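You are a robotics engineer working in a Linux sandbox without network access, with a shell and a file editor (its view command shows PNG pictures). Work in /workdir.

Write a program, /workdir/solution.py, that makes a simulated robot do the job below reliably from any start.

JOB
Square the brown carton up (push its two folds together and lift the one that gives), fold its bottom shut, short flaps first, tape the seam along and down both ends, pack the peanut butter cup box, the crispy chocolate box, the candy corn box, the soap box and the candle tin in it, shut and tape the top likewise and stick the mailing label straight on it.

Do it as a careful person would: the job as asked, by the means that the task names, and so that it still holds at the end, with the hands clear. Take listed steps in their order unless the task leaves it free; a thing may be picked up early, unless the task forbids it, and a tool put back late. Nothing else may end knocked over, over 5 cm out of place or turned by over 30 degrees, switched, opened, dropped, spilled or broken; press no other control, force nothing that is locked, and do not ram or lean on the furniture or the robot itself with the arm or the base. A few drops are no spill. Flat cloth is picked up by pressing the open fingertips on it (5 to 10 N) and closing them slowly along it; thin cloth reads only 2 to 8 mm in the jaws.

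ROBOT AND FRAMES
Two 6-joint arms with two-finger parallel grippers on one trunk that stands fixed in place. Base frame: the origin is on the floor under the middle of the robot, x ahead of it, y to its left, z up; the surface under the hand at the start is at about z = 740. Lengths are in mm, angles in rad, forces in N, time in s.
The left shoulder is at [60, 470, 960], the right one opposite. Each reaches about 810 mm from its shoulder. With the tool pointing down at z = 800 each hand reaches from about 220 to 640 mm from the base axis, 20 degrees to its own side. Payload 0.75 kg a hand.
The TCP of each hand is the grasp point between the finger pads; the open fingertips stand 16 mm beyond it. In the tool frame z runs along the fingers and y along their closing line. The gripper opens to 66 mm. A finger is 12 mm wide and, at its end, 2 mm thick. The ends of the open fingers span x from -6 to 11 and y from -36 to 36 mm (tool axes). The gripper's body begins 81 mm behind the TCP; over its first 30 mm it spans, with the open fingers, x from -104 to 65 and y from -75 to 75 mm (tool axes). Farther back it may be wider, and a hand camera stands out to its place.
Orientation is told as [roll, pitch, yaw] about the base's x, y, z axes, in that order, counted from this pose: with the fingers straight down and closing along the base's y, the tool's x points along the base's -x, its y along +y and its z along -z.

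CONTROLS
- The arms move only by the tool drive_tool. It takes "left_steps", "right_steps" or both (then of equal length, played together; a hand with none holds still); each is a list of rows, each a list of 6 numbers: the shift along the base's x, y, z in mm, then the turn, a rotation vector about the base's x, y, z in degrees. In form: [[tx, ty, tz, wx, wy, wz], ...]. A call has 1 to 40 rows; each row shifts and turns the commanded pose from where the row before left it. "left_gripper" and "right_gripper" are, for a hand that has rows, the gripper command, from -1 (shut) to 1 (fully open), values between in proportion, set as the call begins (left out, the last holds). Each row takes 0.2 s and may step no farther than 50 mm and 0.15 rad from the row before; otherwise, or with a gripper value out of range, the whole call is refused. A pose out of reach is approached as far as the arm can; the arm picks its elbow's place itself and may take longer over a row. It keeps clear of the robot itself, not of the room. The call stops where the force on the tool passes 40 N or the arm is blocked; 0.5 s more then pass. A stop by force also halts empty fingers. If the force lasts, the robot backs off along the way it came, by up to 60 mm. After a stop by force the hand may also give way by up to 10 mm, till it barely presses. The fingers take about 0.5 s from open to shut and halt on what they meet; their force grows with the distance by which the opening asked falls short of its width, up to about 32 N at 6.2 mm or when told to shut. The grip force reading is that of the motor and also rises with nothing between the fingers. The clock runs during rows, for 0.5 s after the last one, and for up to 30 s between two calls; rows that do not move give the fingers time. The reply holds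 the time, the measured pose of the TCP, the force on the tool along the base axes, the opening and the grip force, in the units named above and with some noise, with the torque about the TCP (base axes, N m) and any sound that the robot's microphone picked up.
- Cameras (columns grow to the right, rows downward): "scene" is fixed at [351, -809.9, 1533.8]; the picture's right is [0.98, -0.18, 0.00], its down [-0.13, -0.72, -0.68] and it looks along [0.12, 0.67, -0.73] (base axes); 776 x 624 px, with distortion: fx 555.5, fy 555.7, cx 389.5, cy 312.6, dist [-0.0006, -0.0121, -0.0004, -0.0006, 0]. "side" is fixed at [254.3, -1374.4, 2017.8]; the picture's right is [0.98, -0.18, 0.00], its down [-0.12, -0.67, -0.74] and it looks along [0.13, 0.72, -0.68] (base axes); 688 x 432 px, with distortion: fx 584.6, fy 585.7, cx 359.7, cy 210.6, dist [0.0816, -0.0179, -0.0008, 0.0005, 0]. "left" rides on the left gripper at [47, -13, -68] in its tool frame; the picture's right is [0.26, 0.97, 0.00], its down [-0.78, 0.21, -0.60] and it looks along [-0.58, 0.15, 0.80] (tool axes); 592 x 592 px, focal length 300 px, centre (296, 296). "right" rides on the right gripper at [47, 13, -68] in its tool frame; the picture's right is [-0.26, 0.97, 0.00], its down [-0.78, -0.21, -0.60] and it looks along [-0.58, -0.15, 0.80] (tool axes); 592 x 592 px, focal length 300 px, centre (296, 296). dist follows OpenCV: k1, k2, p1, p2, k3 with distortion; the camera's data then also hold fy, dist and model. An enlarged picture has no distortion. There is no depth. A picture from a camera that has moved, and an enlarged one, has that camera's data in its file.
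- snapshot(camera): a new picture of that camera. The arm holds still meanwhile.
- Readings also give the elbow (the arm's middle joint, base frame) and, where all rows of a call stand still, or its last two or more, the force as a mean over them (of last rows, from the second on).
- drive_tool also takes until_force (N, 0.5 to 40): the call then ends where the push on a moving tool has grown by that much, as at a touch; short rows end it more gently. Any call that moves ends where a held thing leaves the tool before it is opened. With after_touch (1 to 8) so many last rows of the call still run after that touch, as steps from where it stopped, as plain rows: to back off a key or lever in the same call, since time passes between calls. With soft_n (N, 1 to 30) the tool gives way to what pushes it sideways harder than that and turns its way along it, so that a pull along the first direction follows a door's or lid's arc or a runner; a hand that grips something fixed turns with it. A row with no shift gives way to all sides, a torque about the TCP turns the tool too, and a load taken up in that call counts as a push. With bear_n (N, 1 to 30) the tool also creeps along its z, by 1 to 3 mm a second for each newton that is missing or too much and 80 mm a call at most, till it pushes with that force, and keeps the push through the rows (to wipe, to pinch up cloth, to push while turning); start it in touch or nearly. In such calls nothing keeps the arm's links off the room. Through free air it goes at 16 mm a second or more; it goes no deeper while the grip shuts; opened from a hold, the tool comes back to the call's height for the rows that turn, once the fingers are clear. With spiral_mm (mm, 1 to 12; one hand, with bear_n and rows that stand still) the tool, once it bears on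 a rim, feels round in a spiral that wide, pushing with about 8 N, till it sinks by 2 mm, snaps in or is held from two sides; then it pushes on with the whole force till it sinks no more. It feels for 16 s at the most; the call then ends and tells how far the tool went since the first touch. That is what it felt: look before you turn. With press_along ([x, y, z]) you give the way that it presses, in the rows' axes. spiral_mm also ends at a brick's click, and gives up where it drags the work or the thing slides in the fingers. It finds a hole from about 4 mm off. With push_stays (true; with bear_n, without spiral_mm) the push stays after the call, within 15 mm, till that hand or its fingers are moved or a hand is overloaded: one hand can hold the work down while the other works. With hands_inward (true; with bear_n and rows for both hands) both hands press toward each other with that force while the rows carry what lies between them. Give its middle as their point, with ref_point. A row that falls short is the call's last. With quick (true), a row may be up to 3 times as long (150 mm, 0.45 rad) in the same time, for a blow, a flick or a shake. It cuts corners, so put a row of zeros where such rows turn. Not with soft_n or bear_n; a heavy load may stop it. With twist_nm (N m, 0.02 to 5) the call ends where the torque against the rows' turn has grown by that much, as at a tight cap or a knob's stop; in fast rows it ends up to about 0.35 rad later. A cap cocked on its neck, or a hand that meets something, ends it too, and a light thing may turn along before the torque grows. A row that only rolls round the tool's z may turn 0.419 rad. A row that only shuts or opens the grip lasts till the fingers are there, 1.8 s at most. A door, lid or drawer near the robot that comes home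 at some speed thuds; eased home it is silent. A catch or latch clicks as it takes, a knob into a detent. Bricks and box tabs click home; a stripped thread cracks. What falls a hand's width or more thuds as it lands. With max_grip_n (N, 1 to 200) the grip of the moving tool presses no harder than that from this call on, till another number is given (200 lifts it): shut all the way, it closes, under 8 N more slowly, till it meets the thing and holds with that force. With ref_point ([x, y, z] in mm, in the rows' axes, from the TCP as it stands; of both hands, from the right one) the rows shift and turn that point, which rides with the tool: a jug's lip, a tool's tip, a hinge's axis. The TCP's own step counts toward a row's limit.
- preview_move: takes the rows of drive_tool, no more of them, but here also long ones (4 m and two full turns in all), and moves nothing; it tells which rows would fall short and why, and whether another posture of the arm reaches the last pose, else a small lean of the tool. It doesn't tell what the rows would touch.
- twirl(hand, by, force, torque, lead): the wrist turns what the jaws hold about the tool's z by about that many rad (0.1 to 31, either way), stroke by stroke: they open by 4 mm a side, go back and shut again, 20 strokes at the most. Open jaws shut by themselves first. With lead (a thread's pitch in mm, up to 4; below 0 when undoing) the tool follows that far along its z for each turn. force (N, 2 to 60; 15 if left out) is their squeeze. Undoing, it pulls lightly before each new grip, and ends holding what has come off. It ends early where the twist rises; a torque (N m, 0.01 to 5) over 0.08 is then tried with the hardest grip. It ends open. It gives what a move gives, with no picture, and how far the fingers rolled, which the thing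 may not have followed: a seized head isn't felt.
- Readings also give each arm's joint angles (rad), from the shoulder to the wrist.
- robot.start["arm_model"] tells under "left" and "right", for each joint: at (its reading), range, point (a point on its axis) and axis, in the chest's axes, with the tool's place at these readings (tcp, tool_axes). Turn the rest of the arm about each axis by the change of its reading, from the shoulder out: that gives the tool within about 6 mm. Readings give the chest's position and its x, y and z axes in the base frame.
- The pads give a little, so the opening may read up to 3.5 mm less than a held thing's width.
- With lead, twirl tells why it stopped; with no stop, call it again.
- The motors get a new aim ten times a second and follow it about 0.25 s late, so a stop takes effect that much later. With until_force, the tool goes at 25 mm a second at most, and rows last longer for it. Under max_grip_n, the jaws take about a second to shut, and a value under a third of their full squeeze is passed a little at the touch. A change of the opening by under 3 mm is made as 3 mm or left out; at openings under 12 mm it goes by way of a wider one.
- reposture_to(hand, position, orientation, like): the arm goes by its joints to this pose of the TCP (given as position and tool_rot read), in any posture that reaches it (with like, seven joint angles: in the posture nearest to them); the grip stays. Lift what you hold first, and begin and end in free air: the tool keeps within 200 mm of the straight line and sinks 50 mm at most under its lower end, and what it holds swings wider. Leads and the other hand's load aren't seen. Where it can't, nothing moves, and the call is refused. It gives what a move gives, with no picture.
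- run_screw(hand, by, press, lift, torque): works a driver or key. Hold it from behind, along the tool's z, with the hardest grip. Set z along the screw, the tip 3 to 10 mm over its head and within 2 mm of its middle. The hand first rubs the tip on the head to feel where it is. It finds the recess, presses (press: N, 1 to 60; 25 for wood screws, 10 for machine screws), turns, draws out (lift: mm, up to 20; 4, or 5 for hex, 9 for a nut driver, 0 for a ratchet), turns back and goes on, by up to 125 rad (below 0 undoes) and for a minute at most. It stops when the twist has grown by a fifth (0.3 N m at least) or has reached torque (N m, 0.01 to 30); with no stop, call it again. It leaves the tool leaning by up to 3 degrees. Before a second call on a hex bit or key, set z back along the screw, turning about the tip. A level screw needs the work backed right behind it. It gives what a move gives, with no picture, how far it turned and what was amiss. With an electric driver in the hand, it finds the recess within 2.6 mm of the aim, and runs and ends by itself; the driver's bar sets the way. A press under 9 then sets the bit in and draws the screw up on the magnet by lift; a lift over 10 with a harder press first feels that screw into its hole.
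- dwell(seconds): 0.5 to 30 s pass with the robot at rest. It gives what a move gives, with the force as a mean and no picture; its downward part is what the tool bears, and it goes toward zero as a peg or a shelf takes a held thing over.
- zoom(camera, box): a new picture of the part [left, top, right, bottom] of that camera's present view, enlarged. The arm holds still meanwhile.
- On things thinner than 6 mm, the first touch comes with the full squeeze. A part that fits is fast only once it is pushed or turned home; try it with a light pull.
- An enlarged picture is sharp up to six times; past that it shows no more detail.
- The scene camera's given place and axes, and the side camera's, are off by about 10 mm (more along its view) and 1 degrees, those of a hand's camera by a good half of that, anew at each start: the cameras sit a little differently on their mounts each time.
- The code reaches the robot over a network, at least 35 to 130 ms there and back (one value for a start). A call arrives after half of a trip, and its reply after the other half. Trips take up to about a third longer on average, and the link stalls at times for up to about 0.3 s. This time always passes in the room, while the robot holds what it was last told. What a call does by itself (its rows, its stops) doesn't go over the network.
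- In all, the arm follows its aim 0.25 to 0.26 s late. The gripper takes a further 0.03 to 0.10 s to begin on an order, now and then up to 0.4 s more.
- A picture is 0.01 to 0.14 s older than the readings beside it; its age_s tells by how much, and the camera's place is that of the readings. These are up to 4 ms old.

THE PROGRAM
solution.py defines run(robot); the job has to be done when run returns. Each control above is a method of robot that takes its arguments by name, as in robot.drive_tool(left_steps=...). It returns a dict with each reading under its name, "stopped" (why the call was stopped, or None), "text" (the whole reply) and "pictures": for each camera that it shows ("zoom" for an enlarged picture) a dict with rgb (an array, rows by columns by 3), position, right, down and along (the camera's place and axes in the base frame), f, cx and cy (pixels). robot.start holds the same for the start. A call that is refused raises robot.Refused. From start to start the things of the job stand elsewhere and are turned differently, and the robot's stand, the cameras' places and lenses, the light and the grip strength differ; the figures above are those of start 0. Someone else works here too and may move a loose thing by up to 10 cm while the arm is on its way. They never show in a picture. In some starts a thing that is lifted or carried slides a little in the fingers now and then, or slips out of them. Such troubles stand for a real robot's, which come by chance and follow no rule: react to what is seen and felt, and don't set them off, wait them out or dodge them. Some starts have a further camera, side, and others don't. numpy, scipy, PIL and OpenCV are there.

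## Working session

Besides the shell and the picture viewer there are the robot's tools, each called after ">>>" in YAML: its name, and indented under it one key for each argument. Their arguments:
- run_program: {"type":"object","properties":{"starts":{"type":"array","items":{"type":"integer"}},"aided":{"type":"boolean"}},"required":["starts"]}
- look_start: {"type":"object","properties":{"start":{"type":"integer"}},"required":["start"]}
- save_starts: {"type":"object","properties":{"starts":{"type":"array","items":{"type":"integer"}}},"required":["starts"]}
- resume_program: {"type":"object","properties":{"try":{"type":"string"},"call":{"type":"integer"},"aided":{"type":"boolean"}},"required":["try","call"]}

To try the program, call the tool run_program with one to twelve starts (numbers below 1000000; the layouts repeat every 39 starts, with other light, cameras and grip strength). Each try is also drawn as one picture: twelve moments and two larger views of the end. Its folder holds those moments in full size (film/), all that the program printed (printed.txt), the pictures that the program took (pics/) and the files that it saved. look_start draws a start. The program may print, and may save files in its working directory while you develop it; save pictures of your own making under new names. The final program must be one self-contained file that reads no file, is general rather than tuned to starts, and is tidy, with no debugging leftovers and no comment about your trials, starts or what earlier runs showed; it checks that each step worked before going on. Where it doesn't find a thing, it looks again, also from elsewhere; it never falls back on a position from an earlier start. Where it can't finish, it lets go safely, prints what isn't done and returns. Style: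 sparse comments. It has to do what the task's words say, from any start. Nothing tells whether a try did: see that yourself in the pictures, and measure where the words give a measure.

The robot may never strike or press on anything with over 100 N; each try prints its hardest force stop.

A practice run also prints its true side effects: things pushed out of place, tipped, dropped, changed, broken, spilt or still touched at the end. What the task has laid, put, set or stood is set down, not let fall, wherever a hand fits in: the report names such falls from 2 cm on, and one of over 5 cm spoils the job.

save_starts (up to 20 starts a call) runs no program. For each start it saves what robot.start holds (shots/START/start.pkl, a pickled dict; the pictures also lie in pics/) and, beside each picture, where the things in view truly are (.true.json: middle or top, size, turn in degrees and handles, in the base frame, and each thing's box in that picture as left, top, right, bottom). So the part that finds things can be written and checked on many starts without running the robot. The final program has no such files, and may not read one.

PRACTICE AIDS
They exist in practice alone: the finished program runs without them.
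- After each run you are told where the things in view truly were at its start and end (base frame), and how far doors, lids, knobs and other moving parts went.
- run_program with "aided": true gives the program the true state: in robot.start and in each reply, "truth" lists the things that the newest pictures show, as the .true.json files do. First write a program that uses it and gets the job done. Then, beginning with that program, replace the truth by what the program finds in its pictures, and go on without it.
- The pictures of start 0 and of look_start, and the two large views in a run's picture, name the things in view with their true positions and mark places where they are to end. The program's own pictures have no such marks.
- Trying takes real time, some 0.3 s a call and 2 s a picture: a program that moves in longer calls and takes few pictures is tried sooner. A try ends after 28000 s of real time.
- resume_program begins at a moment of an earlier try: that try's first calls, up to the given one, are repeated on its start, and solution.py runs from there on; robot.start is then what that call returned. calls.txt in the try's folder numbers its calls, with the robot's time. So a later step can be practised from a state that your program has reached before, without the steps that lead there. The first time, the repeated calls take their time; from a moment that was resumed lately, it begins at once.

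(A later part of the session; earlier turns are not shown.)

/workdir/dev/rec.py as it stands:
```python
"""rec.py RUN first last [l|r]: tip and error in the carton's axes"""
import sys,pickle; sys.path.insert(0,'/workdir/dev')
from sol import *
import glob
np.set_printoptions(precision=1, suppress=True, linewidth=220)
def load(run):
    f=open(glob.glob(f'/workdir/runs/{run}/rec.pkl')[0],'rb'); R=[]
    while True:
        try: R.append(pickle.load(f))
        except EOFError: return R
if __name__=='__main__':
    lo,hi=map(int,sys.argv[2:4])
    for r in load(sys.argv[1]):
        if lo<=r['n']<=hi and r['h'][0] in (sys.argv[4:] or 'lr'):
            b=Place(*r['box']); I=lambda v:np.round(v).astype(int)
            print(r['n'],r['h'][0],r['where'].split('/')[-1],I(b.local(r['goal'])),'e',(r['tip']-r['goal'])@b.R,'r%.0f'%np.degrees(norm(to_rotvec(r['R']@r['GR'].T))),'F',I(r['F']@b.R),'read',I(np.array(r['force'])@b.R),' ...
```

>>> run_program:
  starts: [67,75,68,82,57,52]
  aided: true

```text
start 67: the program ran to its end; ended at 285 s after 153 calls; force stops 0; side effects: none; picture: runs/103_start67/film.png
truly, at the start (base frame, mm): brown carton middle [382.0, 215.0, 742.0], turned -97.0 degrees; peanut butter cup box middle [345.0, 499.0, 760.0], turned 164.0 degrees; brown carton inside top [338.0, 220.0, 828.0], turned -97.0 degrees; crispy chocolate box middle [370.0, 588.0, 759.0], turned 166.0 degrees; candy corn box middle [475.0, 462.0, 761.0], turned 161.0 degrees; soap box middle [495.0, 553.0, 761.0], turned 164.0 degrees; candle tin middle [575.0, 491.0, 764.0], turned 74.0 degrees; mailing label middle [435.0, -316.0, 821.0], turned -88.0 degrees; brown carton back wall middle [362.0, 46.0, 752.0], turned to 178.0 degrees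 (shut 90.0, open 0.0); brown carton back bottom flap middle [269.0, 57.0, 752.0], turned to 0.0 degrees (shut 90.0, open 0.0); brown carton back top flap middle [455.0, 35.0, 752.0], turned to 0.0 degrees (shut 90.0, open 0.0); brown carton right top flap middle [447.0, 1.0, 745.0], turned to -0.0 degrees (shut 90.0, open 0.0); black tape gun middle [422.0, -174.0, 775.0], turned 2.0 degrees; brown carton left bottom flap middle [297.0, 261.0, 749.0], turned to 0.0 degrees (shut 90.0, open 0.0); brown carton front bottom flap middle [289.0, 226.0, 742.0], turned to 0.0 degrees (shut 90.0, open 0.0); treat board middle [449.0, 516.0, 743.0], turned 74.0 degrees
truly, at the end (base frame, mm): brown carton middle [469.0, 74.0, 742.0], turned -87.0 degrees; peanut butter cup box middle [345.0, 499.0, 760.0], turned 164.0 degrees; brown carton inside top [424.0, 71.0, 828.0], turned -87.0 degrees; crispy chocolate box middle [370.0, 588.0, 759.0], turned 166.0 degrees; candy corn box middle [475.0, 465.0, 761.0], turned 161.0 degrees; soap box middle [495.0, 553.0, 761.0], turned 164.0 degrees; candle tin middle [575.0, 491.0, 764.0], turned 74.0 degrees; mailing label middle [436.0, -322.0, 821.0], turned -88.0 degrees; brown carton left bottom flap middle [376.0, 120.0, 795.0], turned to 0.3 degrees (shut 90.0, open 0.0); brown carton left wall middle [466.0, 126.0, 795.0], turned to 35.9 degrees (shut 90.0, open 0.0); brown carton back bottom flap middle [383.0, -69.0, 845.0], turned to 0.4 degrees (shut 90.0, open 0.0); brown carton back wall middle [477.0, -64.0, 845.0], turned to 144.1 degrees (shut 90.0, open 0.0); brown carton right bottom flap middle [390.0, -121.0, 792.0], turned to -0.0 degrees (shut 90.0, open 0.0); brown carton left top flap middle [555.0,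 131.0, 795.0], turned to 0.3 degrees (shut 90.0, open 0.0); black tape gun middle [427.0, -190.0, 775.0], turned -7.0 degrees; brown carton right wall middle [480.0, -116.0, 792.0], turned to 35.9 degrees (shut 90.0, open 0.0)
truly, parts that move: brown carton back wall turns from 90 (shut) to 0 (open) degrees: 178 at the start, 85.1 to 178 on the way, 144.1 at the end; brown carton back bottom flap turns from 90 (shut) to 0 (open) degrees: 0 at the start, 0 to 0.4 on the way, 0.4 at the end; brown carton back top flap turns from 90 (shut) to 0 (open) degrees: 0 at the start, -0.2 to 0.2 on the way, 0.2 at the end; brown carton right top flap turns from 90 (shut) to 0 (open) degrees: -0 at the start, -0 to 0.6 on the way, -0 at the end; brown carton left bottom flap turns from 90 (shut) to 0 (open) degrees: 0 at the start, -0.3 to 0.3 on the way, 0.3 at the end; brown carton front bottom flap turns from 90 (shut) to 0 (open) degrees: 0 at the start, 0 to 0.6 on the way, 0.6 at the end; brown carton left wall turns from 90 (shut) to 0 (open) degrees: 2 at the start, 2 to 94.9 on the way, 35.9 at the end; brown carton left top flap turns from 90 (shut) to 0 (open) degrees: 0 at the start, 0 to 0.3 on the way, 0.3 at the end
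Trying to square the carton up: the fold does not give
Trying to square the carton up: the fold does not give
Trying to square the carton up: the right hand cannot reach [466.  72. 898.]
Trying to square the carton up: a finger has slipped over its fold
Trying to square the carton up: a finger has slipped over its fold

start 75: the program ran to its end; ended at 227 s after 117 calls; force stops 0; side effects: none; picture: runs/103_start75/film.png
truly, at the start (base frame, mm): brown carton middle [389.0, 225.0, 742.0], turned -90.0 degrees; peanut butter cup box middle [385.0, 532.0, 760.0], turned 166.0 degrees; brown carton inside top [344.0, 225.0, 828.0], turned -90.0 degrees; crispy chocolate box middle [407.0, 622.0, 759.0], turned 168.0 degrees; candy corn box middle [516.0, 500.0, 761.0], turned 163.0 degrees; soap box middle [534.0, 591.0, 761.0], turned 166.0 degrees; candle tin middle [615.0, 532.0, 764.0], turned 76.0 degrees; mailing label middle [414.0, -319.0, 821.0], turned -90.0 degrees; brown carton back bottom flap middle [295.0, 55.0, 752.0], turned to 0.0 degrees (shut 90.0, open 0.0); brown carton back wall middle [389.0, 55.0, 752.0], turned to 178.0 degrees (shut 90.0, open 0.0); brown carton back top flap middle [483.0, 55.0, 752.0], turned to 0.0 degrees (shut 90.0, open 0.0); brown carton front bottom flap middle [295.0, 225.0, 742.0], turned to 0.0 degrees (shut 90.0, open 0.0); black tape gun middle [407.0, -177.0, 775.0], turned 0.0 degrees; brown carton left bottom flap middle [299.0, 260.0, 749.0], turned to 0.0 degrees (shut 90.0, open 0.0); brown carton left wall middle [389.0, 260.0, 749.0], turned to 2.0 degrees (shut 90.0, open 0.0); brown carton front top flap middle [483.0, 225.0, 742.0], turned to 0.0 degrees (shut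 90.0, open 0.0)
truly, at the end (base frame, mm): brown carton middle [448.0, 44.0, 742.0], turned -89.0 degrees; peanut butter cup box middle [385.0, 532.0, 760.0], turned 166.0 degrees; brown carton inside top [404.0, 43.0, 828.0], turned -89.0 degrees; crispy chocolate box middle [407.0, 622.0, 759.0], turned 168.0 degrees; candy corn box middle [516.0, 500.0, 761.0], turned 163.0 degrees; soap box middle [534.0, 591.0, 761.0], turned 166.0 degrees; candle tin middle [615.0, 532.0, 764.0], turned 76.0 degrees; mailing label middle [414.0, -319.0, 821.0], turned -90.0 degrees; brown carton left bottom flap middle [358.0, 106.0, 807.0], turned to 0.1 degrees (shut 90.0, open 0.0); brown carton left wall middle [448.0, 108.0, 807.0], turned to 47.1 degrees (shut 90.0, open 0.0); brown carton back bottom flap middle [356.0, -73.0, 870.0], turned to 0.1 degrees (shut 90.0, open 0.0); brown carton back wall middle [450.0, -72.0, 870.0], turned to 132.9 degrees (shut 90.0, open 0.0); brown carton left top flap middle [538.0, 109.0, 807.0], turned to 0.0 degrees (shut 90.0, open 0.0); brown carton right bottom flap middle [361.0, -136.0, 805.0], turned to 0.1 degrees (shut 90.0, open 0.0); brown carton right wall middle [451.0, -135.0, 805.0], turned to 47.1 degrees (shut 90.0, open 0.0); label feeder middle [440.0, -319.0, 783.0], turned -90.0 degrees
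truly, parts that move: brown carton back bottom flap turns from 90 (shut) to 0 (open) degrees: 0 at the start, 0 to 0.1 on the way, 0.1 at the end; brown carton back wall turns from 90 (shut) to 0 (open) degrees: 178 at the start, 84.7 to 178 on the way, 132.9 at the end; brown carton back top flap turns from 90 (shut) to 0 (open) degrees: 0 at the start, 0 to 0 on the way, 0 at the end; brown carton front bottom flap turns from 90 (shut) to 0 (open) degrees: 0 at the start, 0 to 0.4 on the way, 0.4 at the end; brown carton left bottom flap turns from 90 (shut) to 0 (open) degrees: 0 at the start, 0 to 0.1 on the way, 0.1 at the end; brown carton left wall turns from 90 (shut) to 0 (open) degrees: 2 at the start, 2 to 95.3 on the way, 47.1 at the end; brown carton front top flap turns from 90 (shut) to 0 (open) degrees: 0 at the start, 0 to 0.3 on the way, 0.3 at the end; brown carton left top flap turns from 90 (shut) to 0 (open) degrees: 0 at the start, 0 to 0 on the way, 0 at the end
Trying to square the carton up: the right hand cannot reach [461.  79. 888.]
Trying to square the carton up: a finger has slipped over its fold
Trying to square the carton up: a finger has slipped over its fold
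Trying to square the carton up: a finger has slipped over its fold
Trying to square the carton up: a finger has slipped over its fold

start 68: the program ran to its end; ended at 1306 s after 725 calls; force stops 0; side effects: none; picture: runs/103_start68/film.png
truly, at the start (base frame, mm): brown carton middle [439.0, 75.0, 742.0], turned -90.0 degrees; peanut butter cup box middle [607.0, 418.0, 760.0], turned 16.0 degrees; brown carton inside top [394.0, 75.0, 828.0], turned -90.0 degrees; crispy chocolate box middle [632.0, 328.0, 759.0], turned 18.0 degrees; candy corn box middle [477.0, 382.0, 761.0], turned 13.0 degrees; soap box middle [507.0, 294.0, 761.0], turned 16.0 degrees; candle tin middle [407.0, 305.0, 764.0], turned -74.0 degrees; mailing label middle [464.0, -469.0, 821.0], turned -90.0 degrees; brown carton back bottom flap middle [345.0, -95.0, 752.0], turned to 0.0 degrees (shut 90.0, open 0.0); brown carton back wall middle [439.0, -95.0, 752.0], turned to 178.0 degrees (shut 90.0, open 0.0); brown carton front bottom flap middle [345.0, 75.0, 742.0], turned to 0.0 degrees (shut 90.0, open 0.0); brown carton left bottom flap middle [349.0, 110.0, 749.0], turned to 0.0 degrees (shut 90.0, open 0.0); brown carton back top flap middle [533.0, -95.0, 752.0], turned to 0.0 degrees (shut 90.0, open 0.0); brown carton left wall middle [439.0, 110.0, 749.0], turned to 2.0 degrees (shut 90.0, open 0.0); treat board middle [528.0, 349.0, 743.0], turned -74.0 degrees; brown carton front top flap middle [533.0, 75.0, 742.0], turned to 0.0 degrees (shut 90.0, open 0.0)
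truly, at the end (base frame, mm): brown carton middle [350.0, -112.0, 876.0], turned -29.0 degrees; peanut butter cup box middle [607.0, 418.0, 760.0], turned 16.0 degrees; brown carton inside top [392.0, -36.0, 921.0], turned -29.0 degrees; crispy chocolate box middle [632.0, 328.0, 759.0], turned 18.0 degrees; candy corn box middle [477.0, 382.0, 761.0], turned 13.0 degrees; soap box middle [507.0, 294.0, 761.0], turned 16.0 degrees; candle tin middle [409.0, 305.0, 764.0], turned -73.0 degrees; mailing label middle [466.0, -474.0, 821.0], turned -89.0 degrees; brown carton front bottom flap middle [371.0, -74.0, 927.0], turned to 90.1 degrees (shut 90.0, open 0.0); brown carton left bottom flap middle [325.0, -1.0, 921.0], turned to 93.5 degrees (shut 90.0, open 0.0); brown carton back bottom flap middle [418.0, 0.0, 927.0], turned to 90.1 degrees (shut 90.0, open 0.0); brown carton right bottom flap middle [464.0, -74.0, 921.0], turned to 93.3 degrees (shut 90.0, open 0.0); brown carton left wall middle [288.0, 21.0, 876.0], turned to 87.8 degrees (shut 90.0, open 0.0); brown carton back wall middle [439.0, 37.0, 876.0], turned to 92.2 degrees (shut 90.0, open 0.0); brown carton right wall middle [501.0, -95.0, 876.0], turned to 87.8 degrees (shut 90.0, open 0.0); brown carton front top flap middle [350.0, -111.0, 783.0], turned to 0.8 degrees (shut 90.0, open 0.0)
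truly, parts that move: brown carton back bottom flap turns from 90 (shut) to 0 (open) degrees: 0 at the start, -0.4 to 90.4 on the way, 90.1 at the end; brown carton back wall turns from 90 (shut) to 0 (open) degrees: 178 at the start, 45 to 178 on the way, 92.2 at the end; brown carton front bottom flap turns from 90 (shut) to 0 (open) degrees: 0 at the start, 0 to 90.4 on the way, 90.1 at the end; brown carton left bottom flap turns from 90 (shut) to 0 (open) degrees: 0 at the start, -1.9 to 155.2 on the way, 93.5 at the end; brown carton back top flap turns from 90 (shut) to 0 (open) degrees: 0 at the start, -1.1 to 1.3 on the way, 0.7 at the end; brown carton left wall turns from 90 (shut) to 0 (open) degrees: 2 at the start, 2 to 135 on the way, 87.8 at the end; brown carton front top flap turns from 90 (shut) to 0 (open) degrees: 0 at the start, -0.1 to 3 on the way, 0.8 at the end; brown carton right wall turns from 90 (shut) to 0 (open) degrees: 2 at the start, 2 to 92.4 on the way, 87.8 at the end
Trying to square the carton up: stopped in row 5 (right hand): the arm was blocked; the commanded pose is now the measured one
Trying to square the carton up: stopped in row 1 (right hand): the arm was blocked; the commanded pose is now the measured one
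Trying to tape the bottom: the tape does not cover the seam and both ends, or is not cut
Trying to tape the bottom: the tape does not cover the seam and both ends, or is not cut
Trying to tape the bottom: the tape does not cover the seam and both ends, or is not cut
Trying to tape the bottom: the tape does not cover the seam and both ends, or is not cut
Trying to tape the bottom: the tape does not cover the seam and both ends, or is not cut

start 82: the program ran to its end; ended at 691 s after 330 calls; force stops 0; side effects: none; picture: runs/103_start82/film.png
truly, at the start (base frame, mm): brown carton middle [389.0, 125.0, 742.0], turned -90.0 degrees; peanut butter cup box middle [398.0, 327.0, 760.0], turned 178.0 degrees; brown carton inside top [344.0, 125.0, 828.0], turned -90.0 degrees; crispy chocolate box middle [400.0, 420.0, 759.0], turned -180.0 degrees; candy corn box middle [533.0, 323.0, 761.0], turned 175.0 degrees; soap box middle [530.0, 416.0, 761.0], turned 178.0 degrees; candle tin middle [622.0, 376.0, 764.0], turned 88.0 degrees; mailing label middle [414.0, -419.0, 821.0], turned -90.0 degrees; brown carton back bottom flap middle [295.0, -45.0, 752.0], turned to 0.0 degrees (shut 90.0, open 0.0); brown carton right bottom flap middle [299.0, -80.0, 745.0], turned to -0.0 degrees (shut 90.0, open 0.0); brown carton front bottom flap middle [295.0, 125.0, 742.0], turned to 0.0 degrees (shut 90.0, open 0.0); brown carton back wall middle [389.0, -45.0, 752.0], turned to 178.0 degrees (shut 90.0, open 0.0); brown carton left bottom flap middle [299.0, 160.0, 749.0], turned to 0.0 degrees (shut 90.0, open 0.0); brown carton right wall middle [389.0, -80.0, 745.0], turned to 2.0 degrees (shut 90.0, open 0.0); brown carton left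 wall middle [389.0, 160.0, 749.0], turned to 2.0 degrees (shut 90.0, open 0.0); brown carton back top flap middle [483.0, -45.0, 752.0], turned to 0.0 degrees (shut 90.0, open 0.0)
truly, at the end (base frame, mm): brown carton middle [333.0, -99.0, 876.0], turned -31.0 degrees; peanut butter cup box middle [398.0, 327.0, 760.0], turned 178.0 degrees; brown carton inside top [377.0, -25.0, 921.0], turned -31.0 degrees; crispy chocolate box middle [400.0, 420.0, 759.0], turned -180.0 degrees; candy corn box middle [535.0, 320.0, 761.0], turned 177.0 degrees; soap box middle [530.0, 416.0, 761.0], turned 178.0 degrees; candle tin middle [622.0, 376.0, 764.0], turned 88.0 degrees; mailing label middle [414.0, -419.0, 821.0], turned -90.0 degrees; brown carton left bottom flap middle [311.0, 13.0, 920.0], turned to 94.0 degrees (shut 90.0, open 0.0); brown carton back bottom flap middle [405.0, 10.0, 927.0], turned to 90.4 degrees (shut 90.0, open 0.0); brown carton left wall middle [275.0, 36.0, 876.0], turned to 87.8 degrees (shut 90.0, open 0.0); brown carton back wall middle [427.0, 47.0, 876.0], turned to 92.2 degrees (shut 90.0, open 0.0); brown carton front bottom flap middle [355.0, -62.0, 927.0], turned to 90.3 degrees (shut 90.0, open 0.0); brown carton right bottom flap middle [448.0, -65.0, 919.0], turned to 95.1 degrees (shut 90.0, open 0.0); brown carton left top flap middle [275.0, 36.0, 787.0], turned to 0.0 degrees (shut 90.0, open 0.0); brown carton back top flap middle [427.0, 47.0, 783.0], turned to 0.5 degrees (shut 90.0, open 0.0)
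truly, parts that move: brown carton back bottom flap turns from 90 (shut) to 0 (open) degrees: 0 at the start, 0 to 90.5 on the way, 90.4 at the end; brown carton right bottom flap turns from 90 (shut) to 0 (open) degrees: -0 at the start, -0.3 to 156.9 on the way, 95.1 at the end; brown carton front bottom flap turns from 90 (shut) to 0 (open) degrees: 0 at the start, 0 to 90.5 on the way, 90.3 at the end; brown carton back wall turns from 90 (shut) to 0 (open) degrees: 178 at the start, 45 to 178 on the way, 92.2 at the end; brown carton left bottom flap turns from 90 (shut) to 0 (open) degrees: 0 at the start, -0.9 to 155.1 on the way, 94 at the end; brown carton right wall turns from 90 (shut) to 0 (open) degrees: 2 at the start, 2 to 135 on the way, 87.8 at the end; brown carton left wall turns from 90 (shut) to 0 (open) degrees: 2 at the start, 2 to 135 on the way, 87.8 at the end; brown carton back top flap turns from 90 (shut) to 0 (open) degrees: 0 at the start, 0 to 1.6 on the way, 0.5 at the end
Trying to tape the bottom: the tape does not cover the seam and both ends, or is not cut
Trying to tape the bottom: the tape does not cover the seam and both ends, or is not cut
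Trying to tape the bottom: stopped in row 7 (right hand): the held thing left the tool; the commanded pose is now the measured one
Trying to tape the bottom: stopped in row 16 (right hand): the held thing left the tool; the commanded pose is now the measured one
Trying to tape the bottom: the handle of the tape gun is not in the hand

start 57: the program ran to its end; ended at 456 s after 232 calls; force stops 0; side effects: parcel back bottom is still touched; picture: runs/103_start57/film.png
truly, at the start (base frame, mm): brown carton middle [407.0, 74.0, 742.0], turned -82.0 degrees; peanut butter cup box middle [523.0, 291.0, 760.0], turned 177.0 degrees; brown carton inside top [363.0, 67.0, 828.0], turned -82.0 degrees; crispy chocolate box middle [528.0, 384.0, 759.0], turned 179.0 degrees; candy corn box middle [658.0, 284.0, 761.0], turned 174.0 degrees; soap box middle [658.0, 377.0, 761.0], turned 177.0 degrees; candle tin middle [749.0, 335.0, 764.0], turned 87.0 degrees; mailing label middle [466.0, -459.0, 821.0], turned -85.0 degrees; brown carton back bottom flap middle [338.0, -108.0, 752.0], turned to 0.0 degrees (shut 90.0, open 0.0); brown carton back wall middle [431.0, -95.0, 752.0], turned to 178.0 degrees (shut 90.0, open 0.0); brown carton front bottom flap middle [314.0, 61.0, 742.0], turned to 0.0 degrees (shut 90.0, open 0.0); brown carton right bottom flap middle [347.0, -142.0, 745.0], turned to -0.0 degrees (shut 90.0, open 0.0); brown carton left bottom flap middle [313.0, 96.0, 749.0], turned to 0.0 degrees (shut 90.0, open 0.0); brown carton right wall middle [436.0, -130.0, 745.0], turned to 2.0 degrees (shut 90.0, open 0.0); brown carton left wall middle [402.0, 108.0, 749.0], turned to 2.0 degrees (shut 90.0, open 0.0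); brown carton back top flap middle [524.0, -81.0, 752.0], turned to 0.0 degrees (shut 90.0, open 0.0)
truly, at the end (base frame, mm): brown carton middle [330.0, 10.0, 876.0], turned 2.0 degrees; peanut butter cup box middle [523.0, 291.0, 760.0], turned 177.0 degrees; brown carton inside top [326.0, 97.0, 921.0], turned 2.0 degrees; crispy chocolate box middle [528.0, 384.0, 759.0], turned 179.0 degrees; candy corn box middle [658.0, 284.0, 761.0], turned 174.0 degrees; soap box middle [658.0, 377.0, 761.0], turned 177.0 degrees; candle tin middle [749.0, 335.0, 764.0], turned 87.0 degrees; mailing label middle [466.0, -459.0, 821.0], turned -85.0 degrees; brown carton left bottom flap middle [251.0, 92.0, 920.0], turned to 94.8 degrees (shut 90.0, open 0.0); brown carton back bottom flap middle [331.0, 145.0, 946.0], turned to 63.5 degrees (shut 90.0, open 0.0); brown carton left wall middle [208.0, 92.0, 876.0], turned to 87.7 degrees (shut 90.0, open 0.0); brown carton front bottom flap middle [328.0, 45.0, 953.0], turned to 53.0 degrees (shut 90.0, open 0.0); brown carton back wall middle [329.0, 184.0, 876.0], turned to 92.3 degrees (shut 90.0, open 0.0); brown carton right bottom flap middle [408.0, 102.0, 920.0], turned to 94.3 degrees (shut 90.0, open 0.0); brown carton left top flap middle [208.0, 92.0, 787.0], turned to 0.0 degrees (shut 90.0, open 0.0); brown carton back top flap middle [329.0, 183.0, 783.0], turned to 0.8 degrees (shut 90.0, open 0.0)
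truly, parts that move: brown carton back bottom flap turns from 90 (shut) to 0 (open) degrees: 0 at the start, 0 to 90.5 on the way, 63.5 at the end; brown carton back wall turns from 90 (shut) to 0 (open) degrees: 178 at the start, 45 to 178 on the way, 92.3 at the end; brown carton front bottom flap turns from 90 (shut) to 0 (open) degrees: 0 at the start, 0 to 90.6 on the way, 53 at the end; brown carton right bottom flap turns from 90 (shut) to 0 (open) degrees: -0 at the start, -0.6 to 156.3 on the way, 94.3 at the end; brown carton left bottom flap turns from 90 (shut) to 0 (open) degrees: 0 at the start, -0.5 to 156.8 on the way, 94.8 at the end; brown carton right wall turns from 90 (shut) to 0 (open) degrees: 2 at the start, 2 to 135 on the way, 87.7 at the end; brown carton left wall turns from 90 (shut) to 0 (open) degrees: 2 at the start, 2 to 135 on the way, 87.7 at the end; brown carton back top flap turns from 90 (shut) to 0 (open) degrees: 0 at the start, -1.4 to 1.3 on the way, 0.8 at the end
Trying to tape the bottom: stopped in row 1 (right hand): the arm was blocked; the commanded pose is now the measured one
Trying to tape the bottom: the right hand cannot reach [421. -17. 972.]
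Trying to tape the bottom: the right hand cannot reach [421. -17. 972.]
Trying to tape the bottom: the right hand cannot reach [421. -17. 972.]
Trying to tape the bottom: the right hand cannot reach [421. -17. 972.]

start 52: the program ran to its end; ended at 1703 s after 866 calls; force stops 2, the hardest at 40 N; side effects: none; picture: runs/103_start52/film.png
truly, at the start (base frame, mm): brown carton middle [471.0, 28.0, 742.0], turned -100.0 degrees; peanut butter cup box middle [692.0, 447.0, 760.0], turned 12.0 degrees; brown carton inside top [427.0, 36.0, 829.0], turned -100.0 degrees; crispy chocolate box middle [711.0, 356.0, 759.0], turned 14.0 degrees; candy corn box middle [560.0, 419.0, 761.0], turned 9.0 degrees; soap box middle [584.0, 329.0, 761.0], turned 12.0 degrees; candle tin middle [485.0, 347.0, 764.0], turned -78.0 degrees; mailing label middle [476.0, -486.0, 821.0], turned -82.0 degrees; brown carton back bottom flap middle [351.0, -124.0, 752.0], turned to 0.0 degrees (shut 90.0, open 0.0); brown carton right bottom flap middle [349.0, -159.0, 745.0], turned to -0.0 degrees (shut 90.0, open 0.0); brown carton back wall middle [443.0, -139.0, 752.0], turned to 178.0 degrees (shut 90.0, open 0.0); brown carton right wall middle [437.0, -174.0, 745.0], turned to 2.0 degrees (shut 90.0, open 0.0); brown carton front bottom flap middle [379.0, 44.0, 742.0], turned to 0.0 degrees (shut 90.0, open 0.0); brown carton left bottom flap middle [388.0, 78.0, 749.0], turned to 0.0 degrees (shut 90.0, open 0.0); brown carton left wall middle [477.0, 63.0, 749.0], turned to 2.0 degrees (shut 90.0, open 0.0); brown carton back top flap middle [536.0, -155.0, 752.0], turned to -0.1 degrees (shut 90.0, open 0.0)
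truly, at the end (base frame, mm): brown carton middle [442.0, 38.0, 792.0], turned -35.0 degrees; peanut butter cup box middle [352.0, -51.0, 761.0], turned -33.0 degrees; brown carton inside top [392.0, -33.0, 748.0], turned -35.0 degrees; crispy chocolate box middle [390.0, 15.0, 760.0], turned -33.0 degrees; candy corn box middle [391.0, 15.0, 788.0], turned -33.0 degrees; soap box middle [330.0, -26.0, 790.0], turned -33.0 degrees; mailing label middle [476.0, -485.0, 821.0], turned -82.0 degrees; brown carton back top flap middle [373.0, -73.0, 843.0], turned to 89.8 degrees (shut 90.0, open 0.0); brown carton left top flap middle [331.0, 11.0, 839.0], turned to 89.7 degrees (shut 90.0, open 0.0); brown carton front top flap middle [417.0, 3.0, 843.0], turned to 90.0 degrees (shut 90.0, open 0.0); brown carton right top flap middle [459.0, -81.0, 837.0], turned to 93.4 degrees (shut 90.0, open 0.0); brown carton back wall middle [348.0, -108.0, 792.0], turned to 92.2 degrees (shut 90.0, open 0.0); brown carton left wall middle [295.0, 34.0, 792.0], turned to 87.8 degrees (shut 90.0, open 0.0); brown carton right wall middle [495.0, -104.0, 792.0], turned to 87.8 degrees (shut 90.0, open 0.0); brown carton left bottom flap middle [331.0, 11.0, 745.0], turned to 89.7 degrees (shut 90.0, open 0.0); brown carton back bottom flap middle [373.0, -73.0, 742.0], turned to 90.0 degrees (shut 90.0, open 0.0)
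truly, parts that move: brown carton back bottom flap turns from 90 (shut) to 0 (open) degrees: 0 at the start, 0 to 90.4 on the way, 90 at the end; brown carton right bottom flap turns from 90 (shut) to 0 (open) degrees: -0 at the start, -0.7 to 156.5 on the way, 89.7 at the end; brown carton back wall turns from 90 (shut) to 0 (open) degrees: 178 at the start, 45 to 178 on the way, 92.2 at the end; brown carton right wall turns from 90 (shut) to 0 (open) degrees: 2 at the start, 2 to 135 on the way, 87.8 at the end; brown carton front bottom flap turns from 90 (shut) to 0 (open) degrees: 0 at the start, 0 to 90.5 on the way, 90 at the end; brown carton left bottom flap turns from 90 (shut) to 0 (open) degrees: 0 at the start, -0.6 to 156.6 on the way, 89.7 at the end; brown carton left wall turns from 90 (shut) to 0 (open) degrees: 2 at the start, 2 to 135 on the way, 87.8 at the end; brown carton back top flap turns from 90 (shut) to 0 (open) degrees: -0.1 at the start, -0.3 to 90.3 on the way, 89.8 at the end
Trying to tape the top: the tape does not cover the seam and both ends, or is not cut
Trying to tape the top: the tape does not cover the seam and both ends, or is not cut
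Trying to tape the top: the tape does not cover the seam and both ends, or is not cut
Trying to tape the top: stopped in row 11 (right hand): the force on the tool passed its limit at 40 N (the readings are from after the stop); the commanded pose is now the measured one
Trying to tape the top: the tape does not cover the seam and both ends, or is not cut
```

```bash
cd /workdir; for s in 68 82 52; do echo "== $s"; grep -v "let_go\|PRINT" runs/103_start$s/log.txt | cut -c1-330; done
```

```text
== 68
-- find the things @0 t=0
  frame (-0.1, 0.0) turned -0.5 edge (249.4, -35.9) turned -0.4
-- square the carton up @27 t=55
  [39] flat [423.3 -10.7  14.3] d[ 4.8 -2.1] -3 sl2  s0.40
  [49] flat [420.4  -9.8  16.3] d[ 2.4 -0.7] -1 sl2  s0.39
  STOP 55 square_up stopped in row 5 (right hand): the arm was blocked; the commanded pose is now the measured one
  [63] flat [475.1 -23.2  19. ] d[ 48.7 -28.3] 3 sl2  s0.42
-- square the carton up #1 @63 t=118
  [74] flat [415.4 -16.1   8.8] d[2.4 1.2] -1 sl2  s0.38
  [85] flat [418.  -12.5  16. ] d[-0.9 -2. ] -1 sl2  s0.39
  STOP 96 square_up stopped in row 1 (right hand): the arm was blocked; the commanded pose is now the measured one
  [104] flat [428.9 -18.6  16.1] d[ 8.8 -8.8] 0 sl4  s0.37
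  heard 100:thud
-- square the carton up #2 @104 t=186
  [115] flat [415.1 -18.5   9.4] d[ 2.3 -1.1] -0 sl2  s0.38
  [135] tube [409.9 -33.1  10.5] d[-7.5 -3.5] 1 sl92  s0.53
-- stand it bottom up @135 t=250
  [149] bott [386.9   5.9  -1.4] d[1.9 5.9] -1 sl90  s0.38
-- fold the bottom's short flaps @149 t=284
  [160] bott [385.3   4.9  -1. ] d[-1.5 -1. ] 0 sl90 sL93 sR93 s0.38
-- fold the bottom's long flaps @160 t=322
  [172] bott [387.3   6.2   3.1] d[2.  1.3] 4 sl88 lL54 lR51 s0.46
-- tape the bottom @172 t=356
  [185] tape gun moved[  0.  -13.1] -1 s0.84 
  grasp 10.5 [ 4.  0. -2.]
  [276] bott [395.3 -44.3  56.7] d[ -3.7 -10.1] 1 sl88 lL75 lR88 s0.32 ERR[-3.2 -3.6] 0.0 wall88
  bare 1
  [287] bott [394.3 -41.8  56.1] d[1.6 2.2] -1 sl88  s0.33
  heard 207:r 210:r 212:r 217:r 218:r 219:r 222:r 225:r 228:r 229:r 233:r 234:r 236:r 240:r 250:r 252:r 263:S
-- tape the bottom #1 @287 t=555
  [289] tape gun moved[ 5.6 -4. ] -1 s0.89 
  grasp 9.3 [ 3.5  0.  -2.5]
  [375] bott [400.  -49.   57.3] d[-2.8 -8.7] 1 sl88 lL75 lR88 s0.32 ERR[-3.3 -2.7] 0.1 wall88
  bare 0
  [386] bott [399.7 -46.2  56.7] d[2.2 1.8] -1 sl88  s0.33
  heard 310:r 313:r 317:r 320:r 321:r 322:r 325:rr 329:Sr 333:r 336:r 338:r 351:r 353:r 354:r 358:S
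-- tape the bottom #2 @386 t=729
  [397] bott [393.6 -36.3  56.8] d[ 0.2 -6.2] -0 sl88  s0.34
  [399] tape gun moved[7.2 0.3] -2 s0.89 
  grasp 9.6 [ 5.  0. -2.]
  [490] bott [398.6 -41.1  57.8] d[-1.2 -6.8] 1 sl88 lL87 lR69 s0.36
  bare 0
  heard 423:r 426:r 429:r 433:r 434:r 435:r 436:r 438:r 441:r 446:r 449:r 451:r 465:r 467:r 478:S
-- tape the bottom #3 @501 t=925
  [503] tape gun moved[ 5.6 -3.4] -2 s0.89 
  grasp 10.5 [ 4.  0. -2.]
  [599] bott [409.5 -47.3  62.3] d[  1.  -12.7] 5 sl88 lL76 lR70 s0.34
  bare 0
  [610] bott [408.3 -45.8  62.4] d[0.8 1.8] 0 sl88  s0.30
  heard 526:r 532:r 538:r 539:r 540:r 543:rr 547:r 550:r 552:r 554:r 556:r 571:r 575:r 586:S
-- tape the bottom #4 @610 t=1107
  [621] bott [389.3 -38.1  58.5] d[-3.2 -1.4] 1 sl88  s0.31
  [623] tape gun moved[ 6.3 -2.8] -1 s0.89 
  grasp 10.5 [ 3.5  0.  -2.5]
  [714] bott [394.3 -42.   60.5] d[-0.7 -6.3] 2 sl88 lL87 lR69 s0.35
  bare 0
  heard 648:r 651:r 654:r 656:r 657:r 658:r 659:r 661:r 664:r 666:r 669:r 670:r 672:r 687:r 689:r 700:S
END ['tape the bottom', 'lay the carton on its side', 'stand it upright', 'pack the peanut butter cup box', 'pack the crispy chocolate box', 'pack the candy corn box', 'pack the soap box', 'pack the candle tin', "fold the top's short flaps", "fold the top's long flaps", 'tape the top', 'stick the label on'] @725 t=1306
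== 82
-- find the things @0 t=0
  frame (-0.1, 1.3) turned 0.5 edge (199.1, 93.1) turned 0.6
-- square the carton up @27 t=57
  [37] flat [460.8  52.9  -1.4] d[-3.5  2.1] -1 sl2  s0.38
  [56] tube [456.9 -20.6   1.8] d[-2.  -5.7] 3 sl92  s0.56
-- stand it bottom up @56 t=122
-- fold the bottom's short flaps @68 t=155
  [77] bott [383.9   0.6   0.2] d[-0.3 -0.3] -0 sl90 sL94 sR94 s0.46
-- fold the bottom's long flaps @77 t=193
  [87] bott [383.6  -1.2   8.5] d[-0.4 -1.9] 8 sl90 lL54 lR52 s0.44
-- tape the bottom @87 t=225
  [99] bott [375.2 -21.1  57.7] d[2.1 0.2] -1 sl88  s0.48
  grasp 2.7 [ 2.   0.  -0.5]
  [170] bott [377.7 -20.8  58.9] d[ 1.6 -2. ] 1 sl88 lL78 lR72 s0.42
  bare 0
  heard 118:r 121:r 124:r 126:r 127:r 128:r 131:rr 132:rr 133:r 134:r 135:r 136:rr 145:r 148:r 159:S
-- tape the bottom #1 @181 t=417
  grasp 12.6 [4.5 0.  7. ]
  [265] bott [379.7 -21.8  59.5] d[ 0.1 -2.2] 0 sl88 lL78 lR72 s0.42
  bare 0
  heard 200:r 203:r 206:r 208:r 209:r 210:r 213:r 216:r 217:r 221:rr 225:r 229:rr 241:r 243:r 254:S
-- tape the bottom #2 @276 t=598
  [278] tape gun moved[  0.2 -14.1] -4 s0.87 
  STOP 284 tape/take_gun stopped in row 7 (right hand): the held thing left the tool; the commanded pose is now the measured one
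-- tape the bottom #3 @292 t=627
  STOP 301 tape/take_gun stopped in row 16 (right hand): the held thing left the tool; the commanded pose is now the measured one
-- tape the bottom #4 @309 t=659
  [311] tape gun moved[-50.3  -7.6] 8 s0.83 
END ['tape the bottom', 'lay the carton on its side', 'stand it upright', 'pack the peanut butter cup box', 'pack the crispy chocolate box', 'pack the candy corn box', 'pack the soap box', 'pack the candle tin', "fold the top's short flaps", "fold the top's long flaps", 'tape the top', 'stick the label on'] @330 t=691
== 52
-- find the things @0 t=0
  frame (3.0, 0.1) turned -0.4 edge (252.8, 97.8) turned -0.3
-- square the carton up @27 t=57
  [38] flat [425.8 -18.3   3.3] d[ 2.1 -1.1] 0 sl2  s0.40
  [58] tube [422.  -32.4   5.4] d[-4.6 -3.8] 2 sl92  s0.55 ERR[-3.7  1. ] 0.1 wall92
-- stand it bottom up @58 t=121
  [72] bott [383.9   3.4   1.1] d[-1.1  3.4] 1 sl90  s0.39
-- fold the bottom's short flaps @72 t=156
  [81] bott [383.2   3.1   1.5] d[-0.6 -0.3] 0 sl90 sL94 sR94 s0.40
-- fold the bottom's long flaps @81 t=193
  [93] bott [384.8   4.2   4.9] d[1.5 1.1] 3 sl88 lL54 lR52 s0.43
-- tape the bottom @93 t=226
  grasp 5.1 [5.  0.  3.5]
  [171] bott [393.3 -35.4  56.7] d[ 1.  -2.3] 1 sl88 lL78 lR72 s0.42
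  bare 0
  heard 127:r 129:r 131:r 133:r 134:r 135:r 138:rr 139:rr 140:rr 141:r 142:rr 151:r 153:r 154:r 155:S
-- lay the carton on its side @174 t=404
  [184] bott [380.9  -0.6   4.8] d[-4.1 -0.6] 5 sl88  s0.36
-- stand it upright @194 t=454
  [206] upri [372.1  22.    0.7] d[1.9 3.6] -1 sl92  s0.40
-- pack the peanut butter cup box @206 t=484
-- pack the crispy chocolate box @246 t=543
  [248] crispy ch moved[-9.7  3.9] -0 s0.60 err[-9.4  3.9] -0.5
  [253] crispy ch moved[ 9.1 -3.4] 0 s0.80 
-- pack the candy corn box @286 t=601
-- pack the soap box @314 t=641
-- pack the candle tin @339 t=677
-- fold the top's short flaps @362 t=712
  [371] upri [369.3  21.8  -0.2] d[0.3 0.3] -1 sl92 sL62 sR93 s0.39
-- fold the top's long flaps @371 t=748
  [390] upri [368.6  22.4   0.3] d[-0.7  0.6] 0 sl92 lL54 lR52 s0.54
-- tape the top @390 t=800
  [402] upri [395.2 -31.2  53.9] d[ 3.3 -0.4] -2 sl92  s0.48
  [404] tape gun moved[  3.  -12.7] -2 s0.85 
  grasp 6.9 [6.5 0.  4. ]
  [475] upri [395.5 -31.2  53.5] d[ 0.2 -0.3] -0 sl92 lL90 lR70 s0.42
  bare 0
  heard 424:r 425:r 426:r 428:r 429:r 430:r 433:rr 434:rr 435:r 436:r 437:r 438:rr 448:r 450:r 451:rSr 454:r 461:S
-- tape the top #1 @486 t=997
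  [488] tape gun moved[  5.9 -12.2] -5 s0.90 
  grasp 4.8 [2.5 0.  0. ]
  [563] upri [398.7 -34.4  53.7] d[-0.6 -4. ] 0 sl92 lL90 lR70 s0.43
  bare 0
  heard 506:rSr 507:Sr 512:r 516:r 517:r 518:r 521:rr 522:rr 523:r 524:r 525:r 526:rr 536:r 538:r 539:Sr 542:r 549:S
-- tape the top #2 @574 t=1174
  [576] tape gun moved[12.2 -2.7] -6 s0.86 
  [578] tape gun moved[0.4 1.2] 0 s0.93 err[2.9 2. ] 0.8
  grasp 6.0 [2.5 0.  0. ]
  [670] upri [322.8  28.6  56.3] d[ 6.3 98.5] 2 sl92 lL78 lR72 s0.38
  bare 0
  heard 597:r 598:r 599:Sr 602:r 608:r 622:r 624:r 626:rr 630:r 632:r 634:r 638:r 639:r 640:r 647:r 648:r 649:r 657:S
-- tape the top #3 @681 t=1368
  [693] upri [416.7 -48.8  54.8] d[ 2.7 -2.6] 1 sl92  s0.43
  [695] tape gun moved[19.1 -3.3] -5 s0.92 
  [698] tape gun moved[1.  0.3] 0 s0.93 err[3.7 1.9] 0.6
  grasp 9.6 [6.5 0.  4.5]
  STOP 720 tape/run_tape/roll stopped in row 11 (right hand): the force on the tool passed its limit at 40 N (the readings are from after th
  [742] upri [416.1 -49.8  54.7] d[-1.1 -0.1] -0 sl92 lL74 lR92 s0.33
  heard 715:r 716:r 717:Sr 718:r 719:r 720:rS
-- tape the top #4 @742 t=1487
  [753] upri [395.6 -35.7  54.7] d[-0.5 -6. ] -2 sl92  s0.32
  grasp 2.1 [4.5 0.  3.5]
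  [855] upri [397.8 -37.5  55.2] d[-0.2 -2.8] 0 sl92 lL88 lR69 s0.35
  bare 0
  heard 781:r 783:r 784:r 790:r 792:r 795:r 806:S 829:r 831:r 833:Sr 836:r 842:S
END ['tape the top', 'stick the label on'] @866 t=1702
```

```bash
cd /workdir && ./py dev/rec.py 103_start82 104 162 r | cut -c1-110; ./py dev/rec.py 103_start68 201 264 r | cut -c1-110
```

```text
104 r take_gun [-223 -149  796] e [ 1.7 -0.   1.6] r0 F [0 0 0] read [1 1 2] o66 
105 r take_gun [-222 -149  756] e [ 0.4  1.  -0.5] r0 F [0 0 0] read [0 0 2] o66 
106 r take_gun [-222 -149  756] e [ 0.4  0.1 -1.2] r0 F [0 0 0] read [2 0 2] o22 
107 r take_gun [-225 -151  907] e [-0.4 -0.7 -0.9] r0 F [0 0 0] read [ 0  0 -8] o22 
108 r run_tape [ -50 -172 1009] e [ 1.7 -0.7  1.3] r0 F [0 0 0] read [-5  3 -4] o22 
109 r run_tape [  18 -208 1069] e [ 0.5 -0.7  0.3] r0 F [0 0 0] read [-6  3 -6] o22 
116 r face_wall [   0 -147  879] e [ 1.3 -0.5 -0.1] r0 F [0 0 0] read [-6  5 -6] o22 
117 r roll [   0 -139  879] e [ 0.6  2.3 -2.9] r1 F [0 0 0] read [ 8 -6 -4] o22 
118 r roll [   0 -136  879] e [ 4.4 16.8  4.5] r4 F [0 5 0] read [  7 -10  -3] o23 rip
119 r roll [   0 -136  899] e [-0.8 19.5  2.9] r5 F [0 5 0] read [ 1 -2 -7] o24 
120 r roll [   0 -136  902] e [-1.2 18.8  2.4] r5 F [0 6 0] read [ 0 -4 -7] o23 
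121 r roll [   0 -136  905] e [-1.9 19.2  0.4] r5 F [0 8 0] read [-5 -2 -6] o24 rip
122 r roll [   0 -136  919] e [ 0.2 19.2 -1. ] r6 F [0 5 0] read [-7  2 -6] o24 
123 r roll [   0 -136  922] e [-0.3 19.1 -0.3] r6 F [0 6 0] read [-5  1 -7] o24 
124 r roll [   0 -136  925] e [-1.8 18.8  1.1] r6 F [0 8 0] read [-7  1 -7] o24 rip
125 r roll [   0 -114  950] e [ 0.2  0.2 -6.8] r1 F [0 0 0] read [ 8 -5 -1] o22 
126 r roll [   0 -112  941] e [ 0.6 -3.1  1.5] r1 F [ 0  0 -7] read [ 6 -4  7] o22 rip
127 r roll [  0 -85 942] e [-0.1 -8.5  2.2] r1 F [ 0  0 -7] read [ 6 -2  7] o22 rip
128 r roll [  0 -55 942] e [ 0.3 -8.1  1.4] r1 F [ 0  0 -7] read [ 5 -2  6] o22 rip
131 r roll [  0 -20 942] e [-2.3 -4.5  1.2] r0 F [ 0  0 -7] read [ 4 -2  4] o22 rip, rip
132 r roll [  0  15 942] e [-0.4 -8.4  1.8] r1 F [ 0  0 -7] read [-4 -2  2] o22 rip, rip
133 r roll [  0  50 942] e [ 1.2 -6.1  1.7] r1 F [ 0  0 -7] read [-5 -3  2] o22 rip
134 r roll [  0  53 942] e [-1.  -5.9  0.3] r1 F [ 0  0 -8] read [-4 -3  1] o22 rip
135 r roll [  0  80 942] e [-0.4 -4.2 -0.4] r1 F [ 0  0 -7] read [-4 -4  0] o22 rip
136 r roll [  0 116 942] e [ 1.5 -4.9  0.4] r1 F [ 0  0 -7] read [-5 -4  1] o22 rip, rip
137 r roll [  0 148 949] e [ 0.  -1.1 -1.7] r1 F [0 0 0] read [-6 -5 -6] o22 
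138 r face_wall [  0 147 917] e [ 1.9 -2.5  1.6] r1 F [0 0 0] read [ 0  0 -2] o22 
139 r face_wall [  0 147 917] e [ 0.6 -1.5 -1.6] r1 F [0 0 0] read [-1 -1 -3] o22 
144 r roll [  0 139 917] e [-0.3 -0.1 -0.9] r1 F [0 0 0] read [ 8  7 -4] o22 
145 r roll [  0 136 917] e [  4.1 -11.1   4.9] r1 F [ 0 -5  0] read [ 8 10 -2] o23 rip
146 r roll [  0 140 917] e [ 0.9 -4.9  6.5] r2 F [0 0 0] read [-6 -5 -5] o23 
147 r roll [  0 136 897] e [  0.8 -10.4   9.8] r3 F [ 0 -6  0] read [ 8 10 -4] o23 
148 r roll [  0 136 894] e [ -0.3 -10.8   2.7] r3 F [ 0 -7  0] read [ 0  4 -1] o23 rip
149 r roll [  0 136 877] e [ -0.2 -10.3   1.3] r3 F [ 0 -6  0] read [ 0  3 -2] o23 
150 r roll [  0 136 874] e [ -0.4 -10.7  -0.3] r3 F [ 0 -7  0] read [-2  2 -1] o23 
151 r roll [  0 136 871] e [  0.4 -10.6   1.8] r3 F [ 0 -8  0] read [1 6 0] o23 
152 r roll [  0 136 868] e [  1.3 -12.3   3.6] r4 F [ 0 -9  0] read [ 1  4 -1] o23 
153 r roll [  0 136 871] e [ -3.2 -10.2  -3.8] r2 F [ 0 -5  0] read [ 6 10  0] o24 
154 r roll [  0 136 871] e [-0.4 -6.4 -2.9] r3 F [ 0 -5  0] read [5 9 0] o24 
155 r roll [  0 136 871] e [ 0.1 -1.6 -1.9] r2 F [ 0 -5  0] read [ 5 11  1] o24 
156 r return_gun [  0 148 889] e [-1.  -2.6 -7.1] r2 F [0 0 0] read [-6 -4 -5] o24 
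159 r return_gun [   0 -110  979] e [-2.4 -1.9 -9.5] r0 F [0 0 0] read [-6  2 -7] o22 snap
160 r return_gun [-177 -314  978] e [ 1.6 -1.8  1.5] r1 F [0 0 0] read [ 6  0 -3] o22 
161 r return_gun [-153 -306  958] e [ 2.5 -0.4  2.9] r1 F [0 0 0] read [ 4  0 -5] o22 
162 r return_gun [-158 -309  813] e [-0.7  1.5 -0.9] r0 F [0 0 0] read [ 1  1 -2] o22 
203 r face_wall [   0 -147  879] e [10.2 -1.2 11.2] r1 F [0 0 0] read [-6  5 -7] o22 
204 r face_wall [   0 -147  879] e [ 3.   1.8 -3. ] r1 F [0 0 0] read [ 9 -7 -1] o22 
205 r face_wall [   0 -147  879] e [0.1 0.8 0.2] r1 F [0 0 0] read [ 9 -7 -2] o22 
206 r roll [   0 -139  879] e [0.9 1.5 0.7] r1 F [0 0 0] read [ 9 -7 -2] o22 
207 r roll [   0 -136  879] e [ 4.2 14.7  2. ] r2 F [0 5 0] read [  8 -10  -2] o23 rip
208 r roll [   0 -136  899] e [ 0.5 18.9 10.9] r5 F [0 5 0] read [-1 -1 -7] o23 
209 r roll [   0 -136  902] e [ 3.4 17.1  3.8] r3 F [0 6 0] read [ 7 -8 -3] o23 
210 r roll [   0 -136  905] e [ 2.5 17.5 -1.2] r4 F [0 8 0] read [  9 -11  -3] o23 rip
211 r roll [   0 -136  919] e [-3.4 18.5  0.2] r5 F [0 5 0] read [-7  3 -7] o23 
212 r roll [   0 -136  922] e [-2.3 21.3 -2.2] r4 F [0 6 0] read [-4 -2 -5] o24 rip
213 r roll [   0 -114  950] e [-2.8 -0.2 -7.8] r1 F [0 0 0] read [ 9 -4 -1] o22 
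214 r roll [   0 -112  941] e [-6.7 -7.2  1.2] r2 F [ 0  0 -7] read [ 4 -3 -1] o22 
215 r roll [   0 -109  941] e [-3. -5.  1.] r1 F [ 0  0 -8] read [-6  2 -5] o22 
216 r roll [   0 -106  941] e [-0.6 -7.3  1.4] r1 F [ 0  0 -9] read [-6  3 -4] o22 
217 r roll [   0 -103  941] e [ -0.3 -11.7   0.9] r1 F [  0   0 -11] read [ 5 -4  6] o22 rip
218 r roll [  0 -85 941] e [ 0.9 -4.1  0.8] r1 F [ 0  0 -7] read [ 8 -4  3] o22 rip
219 r roll [  0 -55 941] e [-0.1 -2.  -0.1] r1 F [ 0  0 -7] read [ 7 -1  0] o22 rip
222 r roll [  0 -20 941] e [-3.   3.9  1.2] r1 F [ 0  0 -7] read [-1 -1 -1] o22 rip
223 r roll [  0 -17 941] e [-1.8  1.3  0.8] r1 F [ 0  0 -8] read [-6 -1 -4] o22 
224 r roll [  0 -14 941] e [-1.1 -0.1  1. ] r1 F [ 0  0 -9] read [-5 -1 -4] o22 
225 r roll [  0 -11 941] e [-1.  -0.4  0.3] r1 F [  0   0 -11] read [-6 -1 -3] o22 rip
226 r roll [  0  15 941] e [1.7 7.6 0.9] r2 F [ 0  0 -7] read [-3 -1 -5] o22 
227 r roll [  0  18 941] e [1.7 6.7 0.1] r2 F [ 0  0 -8] read [-1 -1 -4] o22 
228 r roll [  0  21 941] e [ 0.3  4.1 -0. ] r2 F [ 0  0 -9] read [-2 -1 -1] o22 rip
229 r roll [  0  24 941] e [-0.6  1.8  0.3] r2 F [  0   0 -11] read [-5 -3 -2] o22 rip
230 r roll [  0  50 941] e [0.8 4.  0.6] r2 F [ 0  0 -7] read [-5 -3 -4] o22 
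231 r roll [  0  53 941] e [0.1 2.2 1.2] r1 F [ 0  0 -8] read [-5 -4 -3] o22 
232 r roll [  0  56 941] e [0.6 1.7 0.5] r2 F [ 0  0 -9] read [-5 -3 -3] o22 
233 r roll [  0  59 941] e [-0.2  2.1  0.4] r2 F [  0   0 -11] read [-5 -2 -2] o22 rip
234 r roll [  0  80 941] e [1.3 3.7 0.6] r2 F [ 0  0 -7] read [-5 -4 -5] o22 rip
235 r roll [  0  83 941] e [-0.2  2.7  0.3] r2 F [ 0  0 -8] read [-6 -4 -3] o22 
236 r roll [  0  86 941] e [0.  1.9 0.6] r2 F [ 0  0 -9] read [-5 -4 -1] o22 rip
237 r roll [  0 116 941] e [0.2 4.  0.6] r1 F [ 0  0 -7] read [-7 -5 -4] o22 
238 r roll [  0 119 941] e [-0.6  1.  -0.1] r1 F [ 0  0 -8] read [-6 -4 -3] o22 
239 r roll [  0 122 941] e [-0.   0.7  0.3] r1 F [ 0  0 -9] read [-6 -6 -3] o22 
240 r roll [  0 125 941] e [-1.7  8.8 -5.5] r2 F [  0   0 -11] read [-6 -4 -7] o22 rip
241 r roll [  0 148 949] e [1.8 1.7 7.5] r2 F [0 0 0] read [-7 -6 -8] o22 
242 r face_wall [  0 147 917] e [ 2.  -3.3 11.7] r1 F [0 0 0] read [ 0  1 -2] o22 
243 r face_wall [  0 147 917] e [ 1.4 -0.4  1.8] r1 F [0 0 0] read [ 1  0 -2] o22 
249 r roll [  0 139 917] e [ 3.3 -3.4  2.7] r2 F [0 0 0] read [10  8 -3] o22 
250 r roll [  0 136 917] e [  4.  -15.3   7.1] r2 F [ 0 -5  0] read [ 7 11 -1] o23 rip
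251 r roll [  0 140 917] e [-0.9 -2.4  7.4] r2 F [0 0 0] read [-7 -6 -5] o23 
252 r roll [  0 136 897] e [  4.1 -17.5  10.1] r2 F [ 0 -6  0] read [ 9 12 -2] o23 rip
253 r roll [  0 136 877] e [  1.2 -17.2   3.7] r3 F [ 0 -6  0] read [ 1  2 -2] o23 
254 r roll [  0 136 874] e [  0.4 -16.8   2.5] r3 F [ 0 -7  0] read [ 0  2 -2] o23 
255 r roll [  0 136 871] e [  0.9 -17.6   2. ] r4 F [ 0 -8  0] read [ 1  5 -1] o23 
256 r roll [  0 136 868] e [  0.6 -18.6   2.5] r4 F [ 0 -9  0] read [ 2  6 -1] o23 
257 r roll [  0 136 871] e [-3.  -9.5 -5. ] r3 F [ 0 -5  0] read [ 7  9 -1] o24 
258 r roll [  0 136 871] e [-4.4 -8.2 -2.5] r5 F [ 0 -5  0] read [ 7 10  0] o24 
259 r roll [  0 136 871] e [-0.8 -5.2 -1.3] r5 F [ 0 -5  0] read [ 6 11  1] o24 
260 r return_gun [  0 148 889] e [ 0.9 -2.  -6.2] r2 F [0 0 0] read [-6 -5 -6] o23 
263 r return_gun [   0 -110  979] e [  0.1  -1.2 -10.9] r1 F [0 0 0] read [-5  1 -8] o22 snap
264 r return_gun [-191 -386  998] e [ 3.8 -3.3  6.9] r2 F [0 0 0] read [ 5 -2 -4] o22 
```

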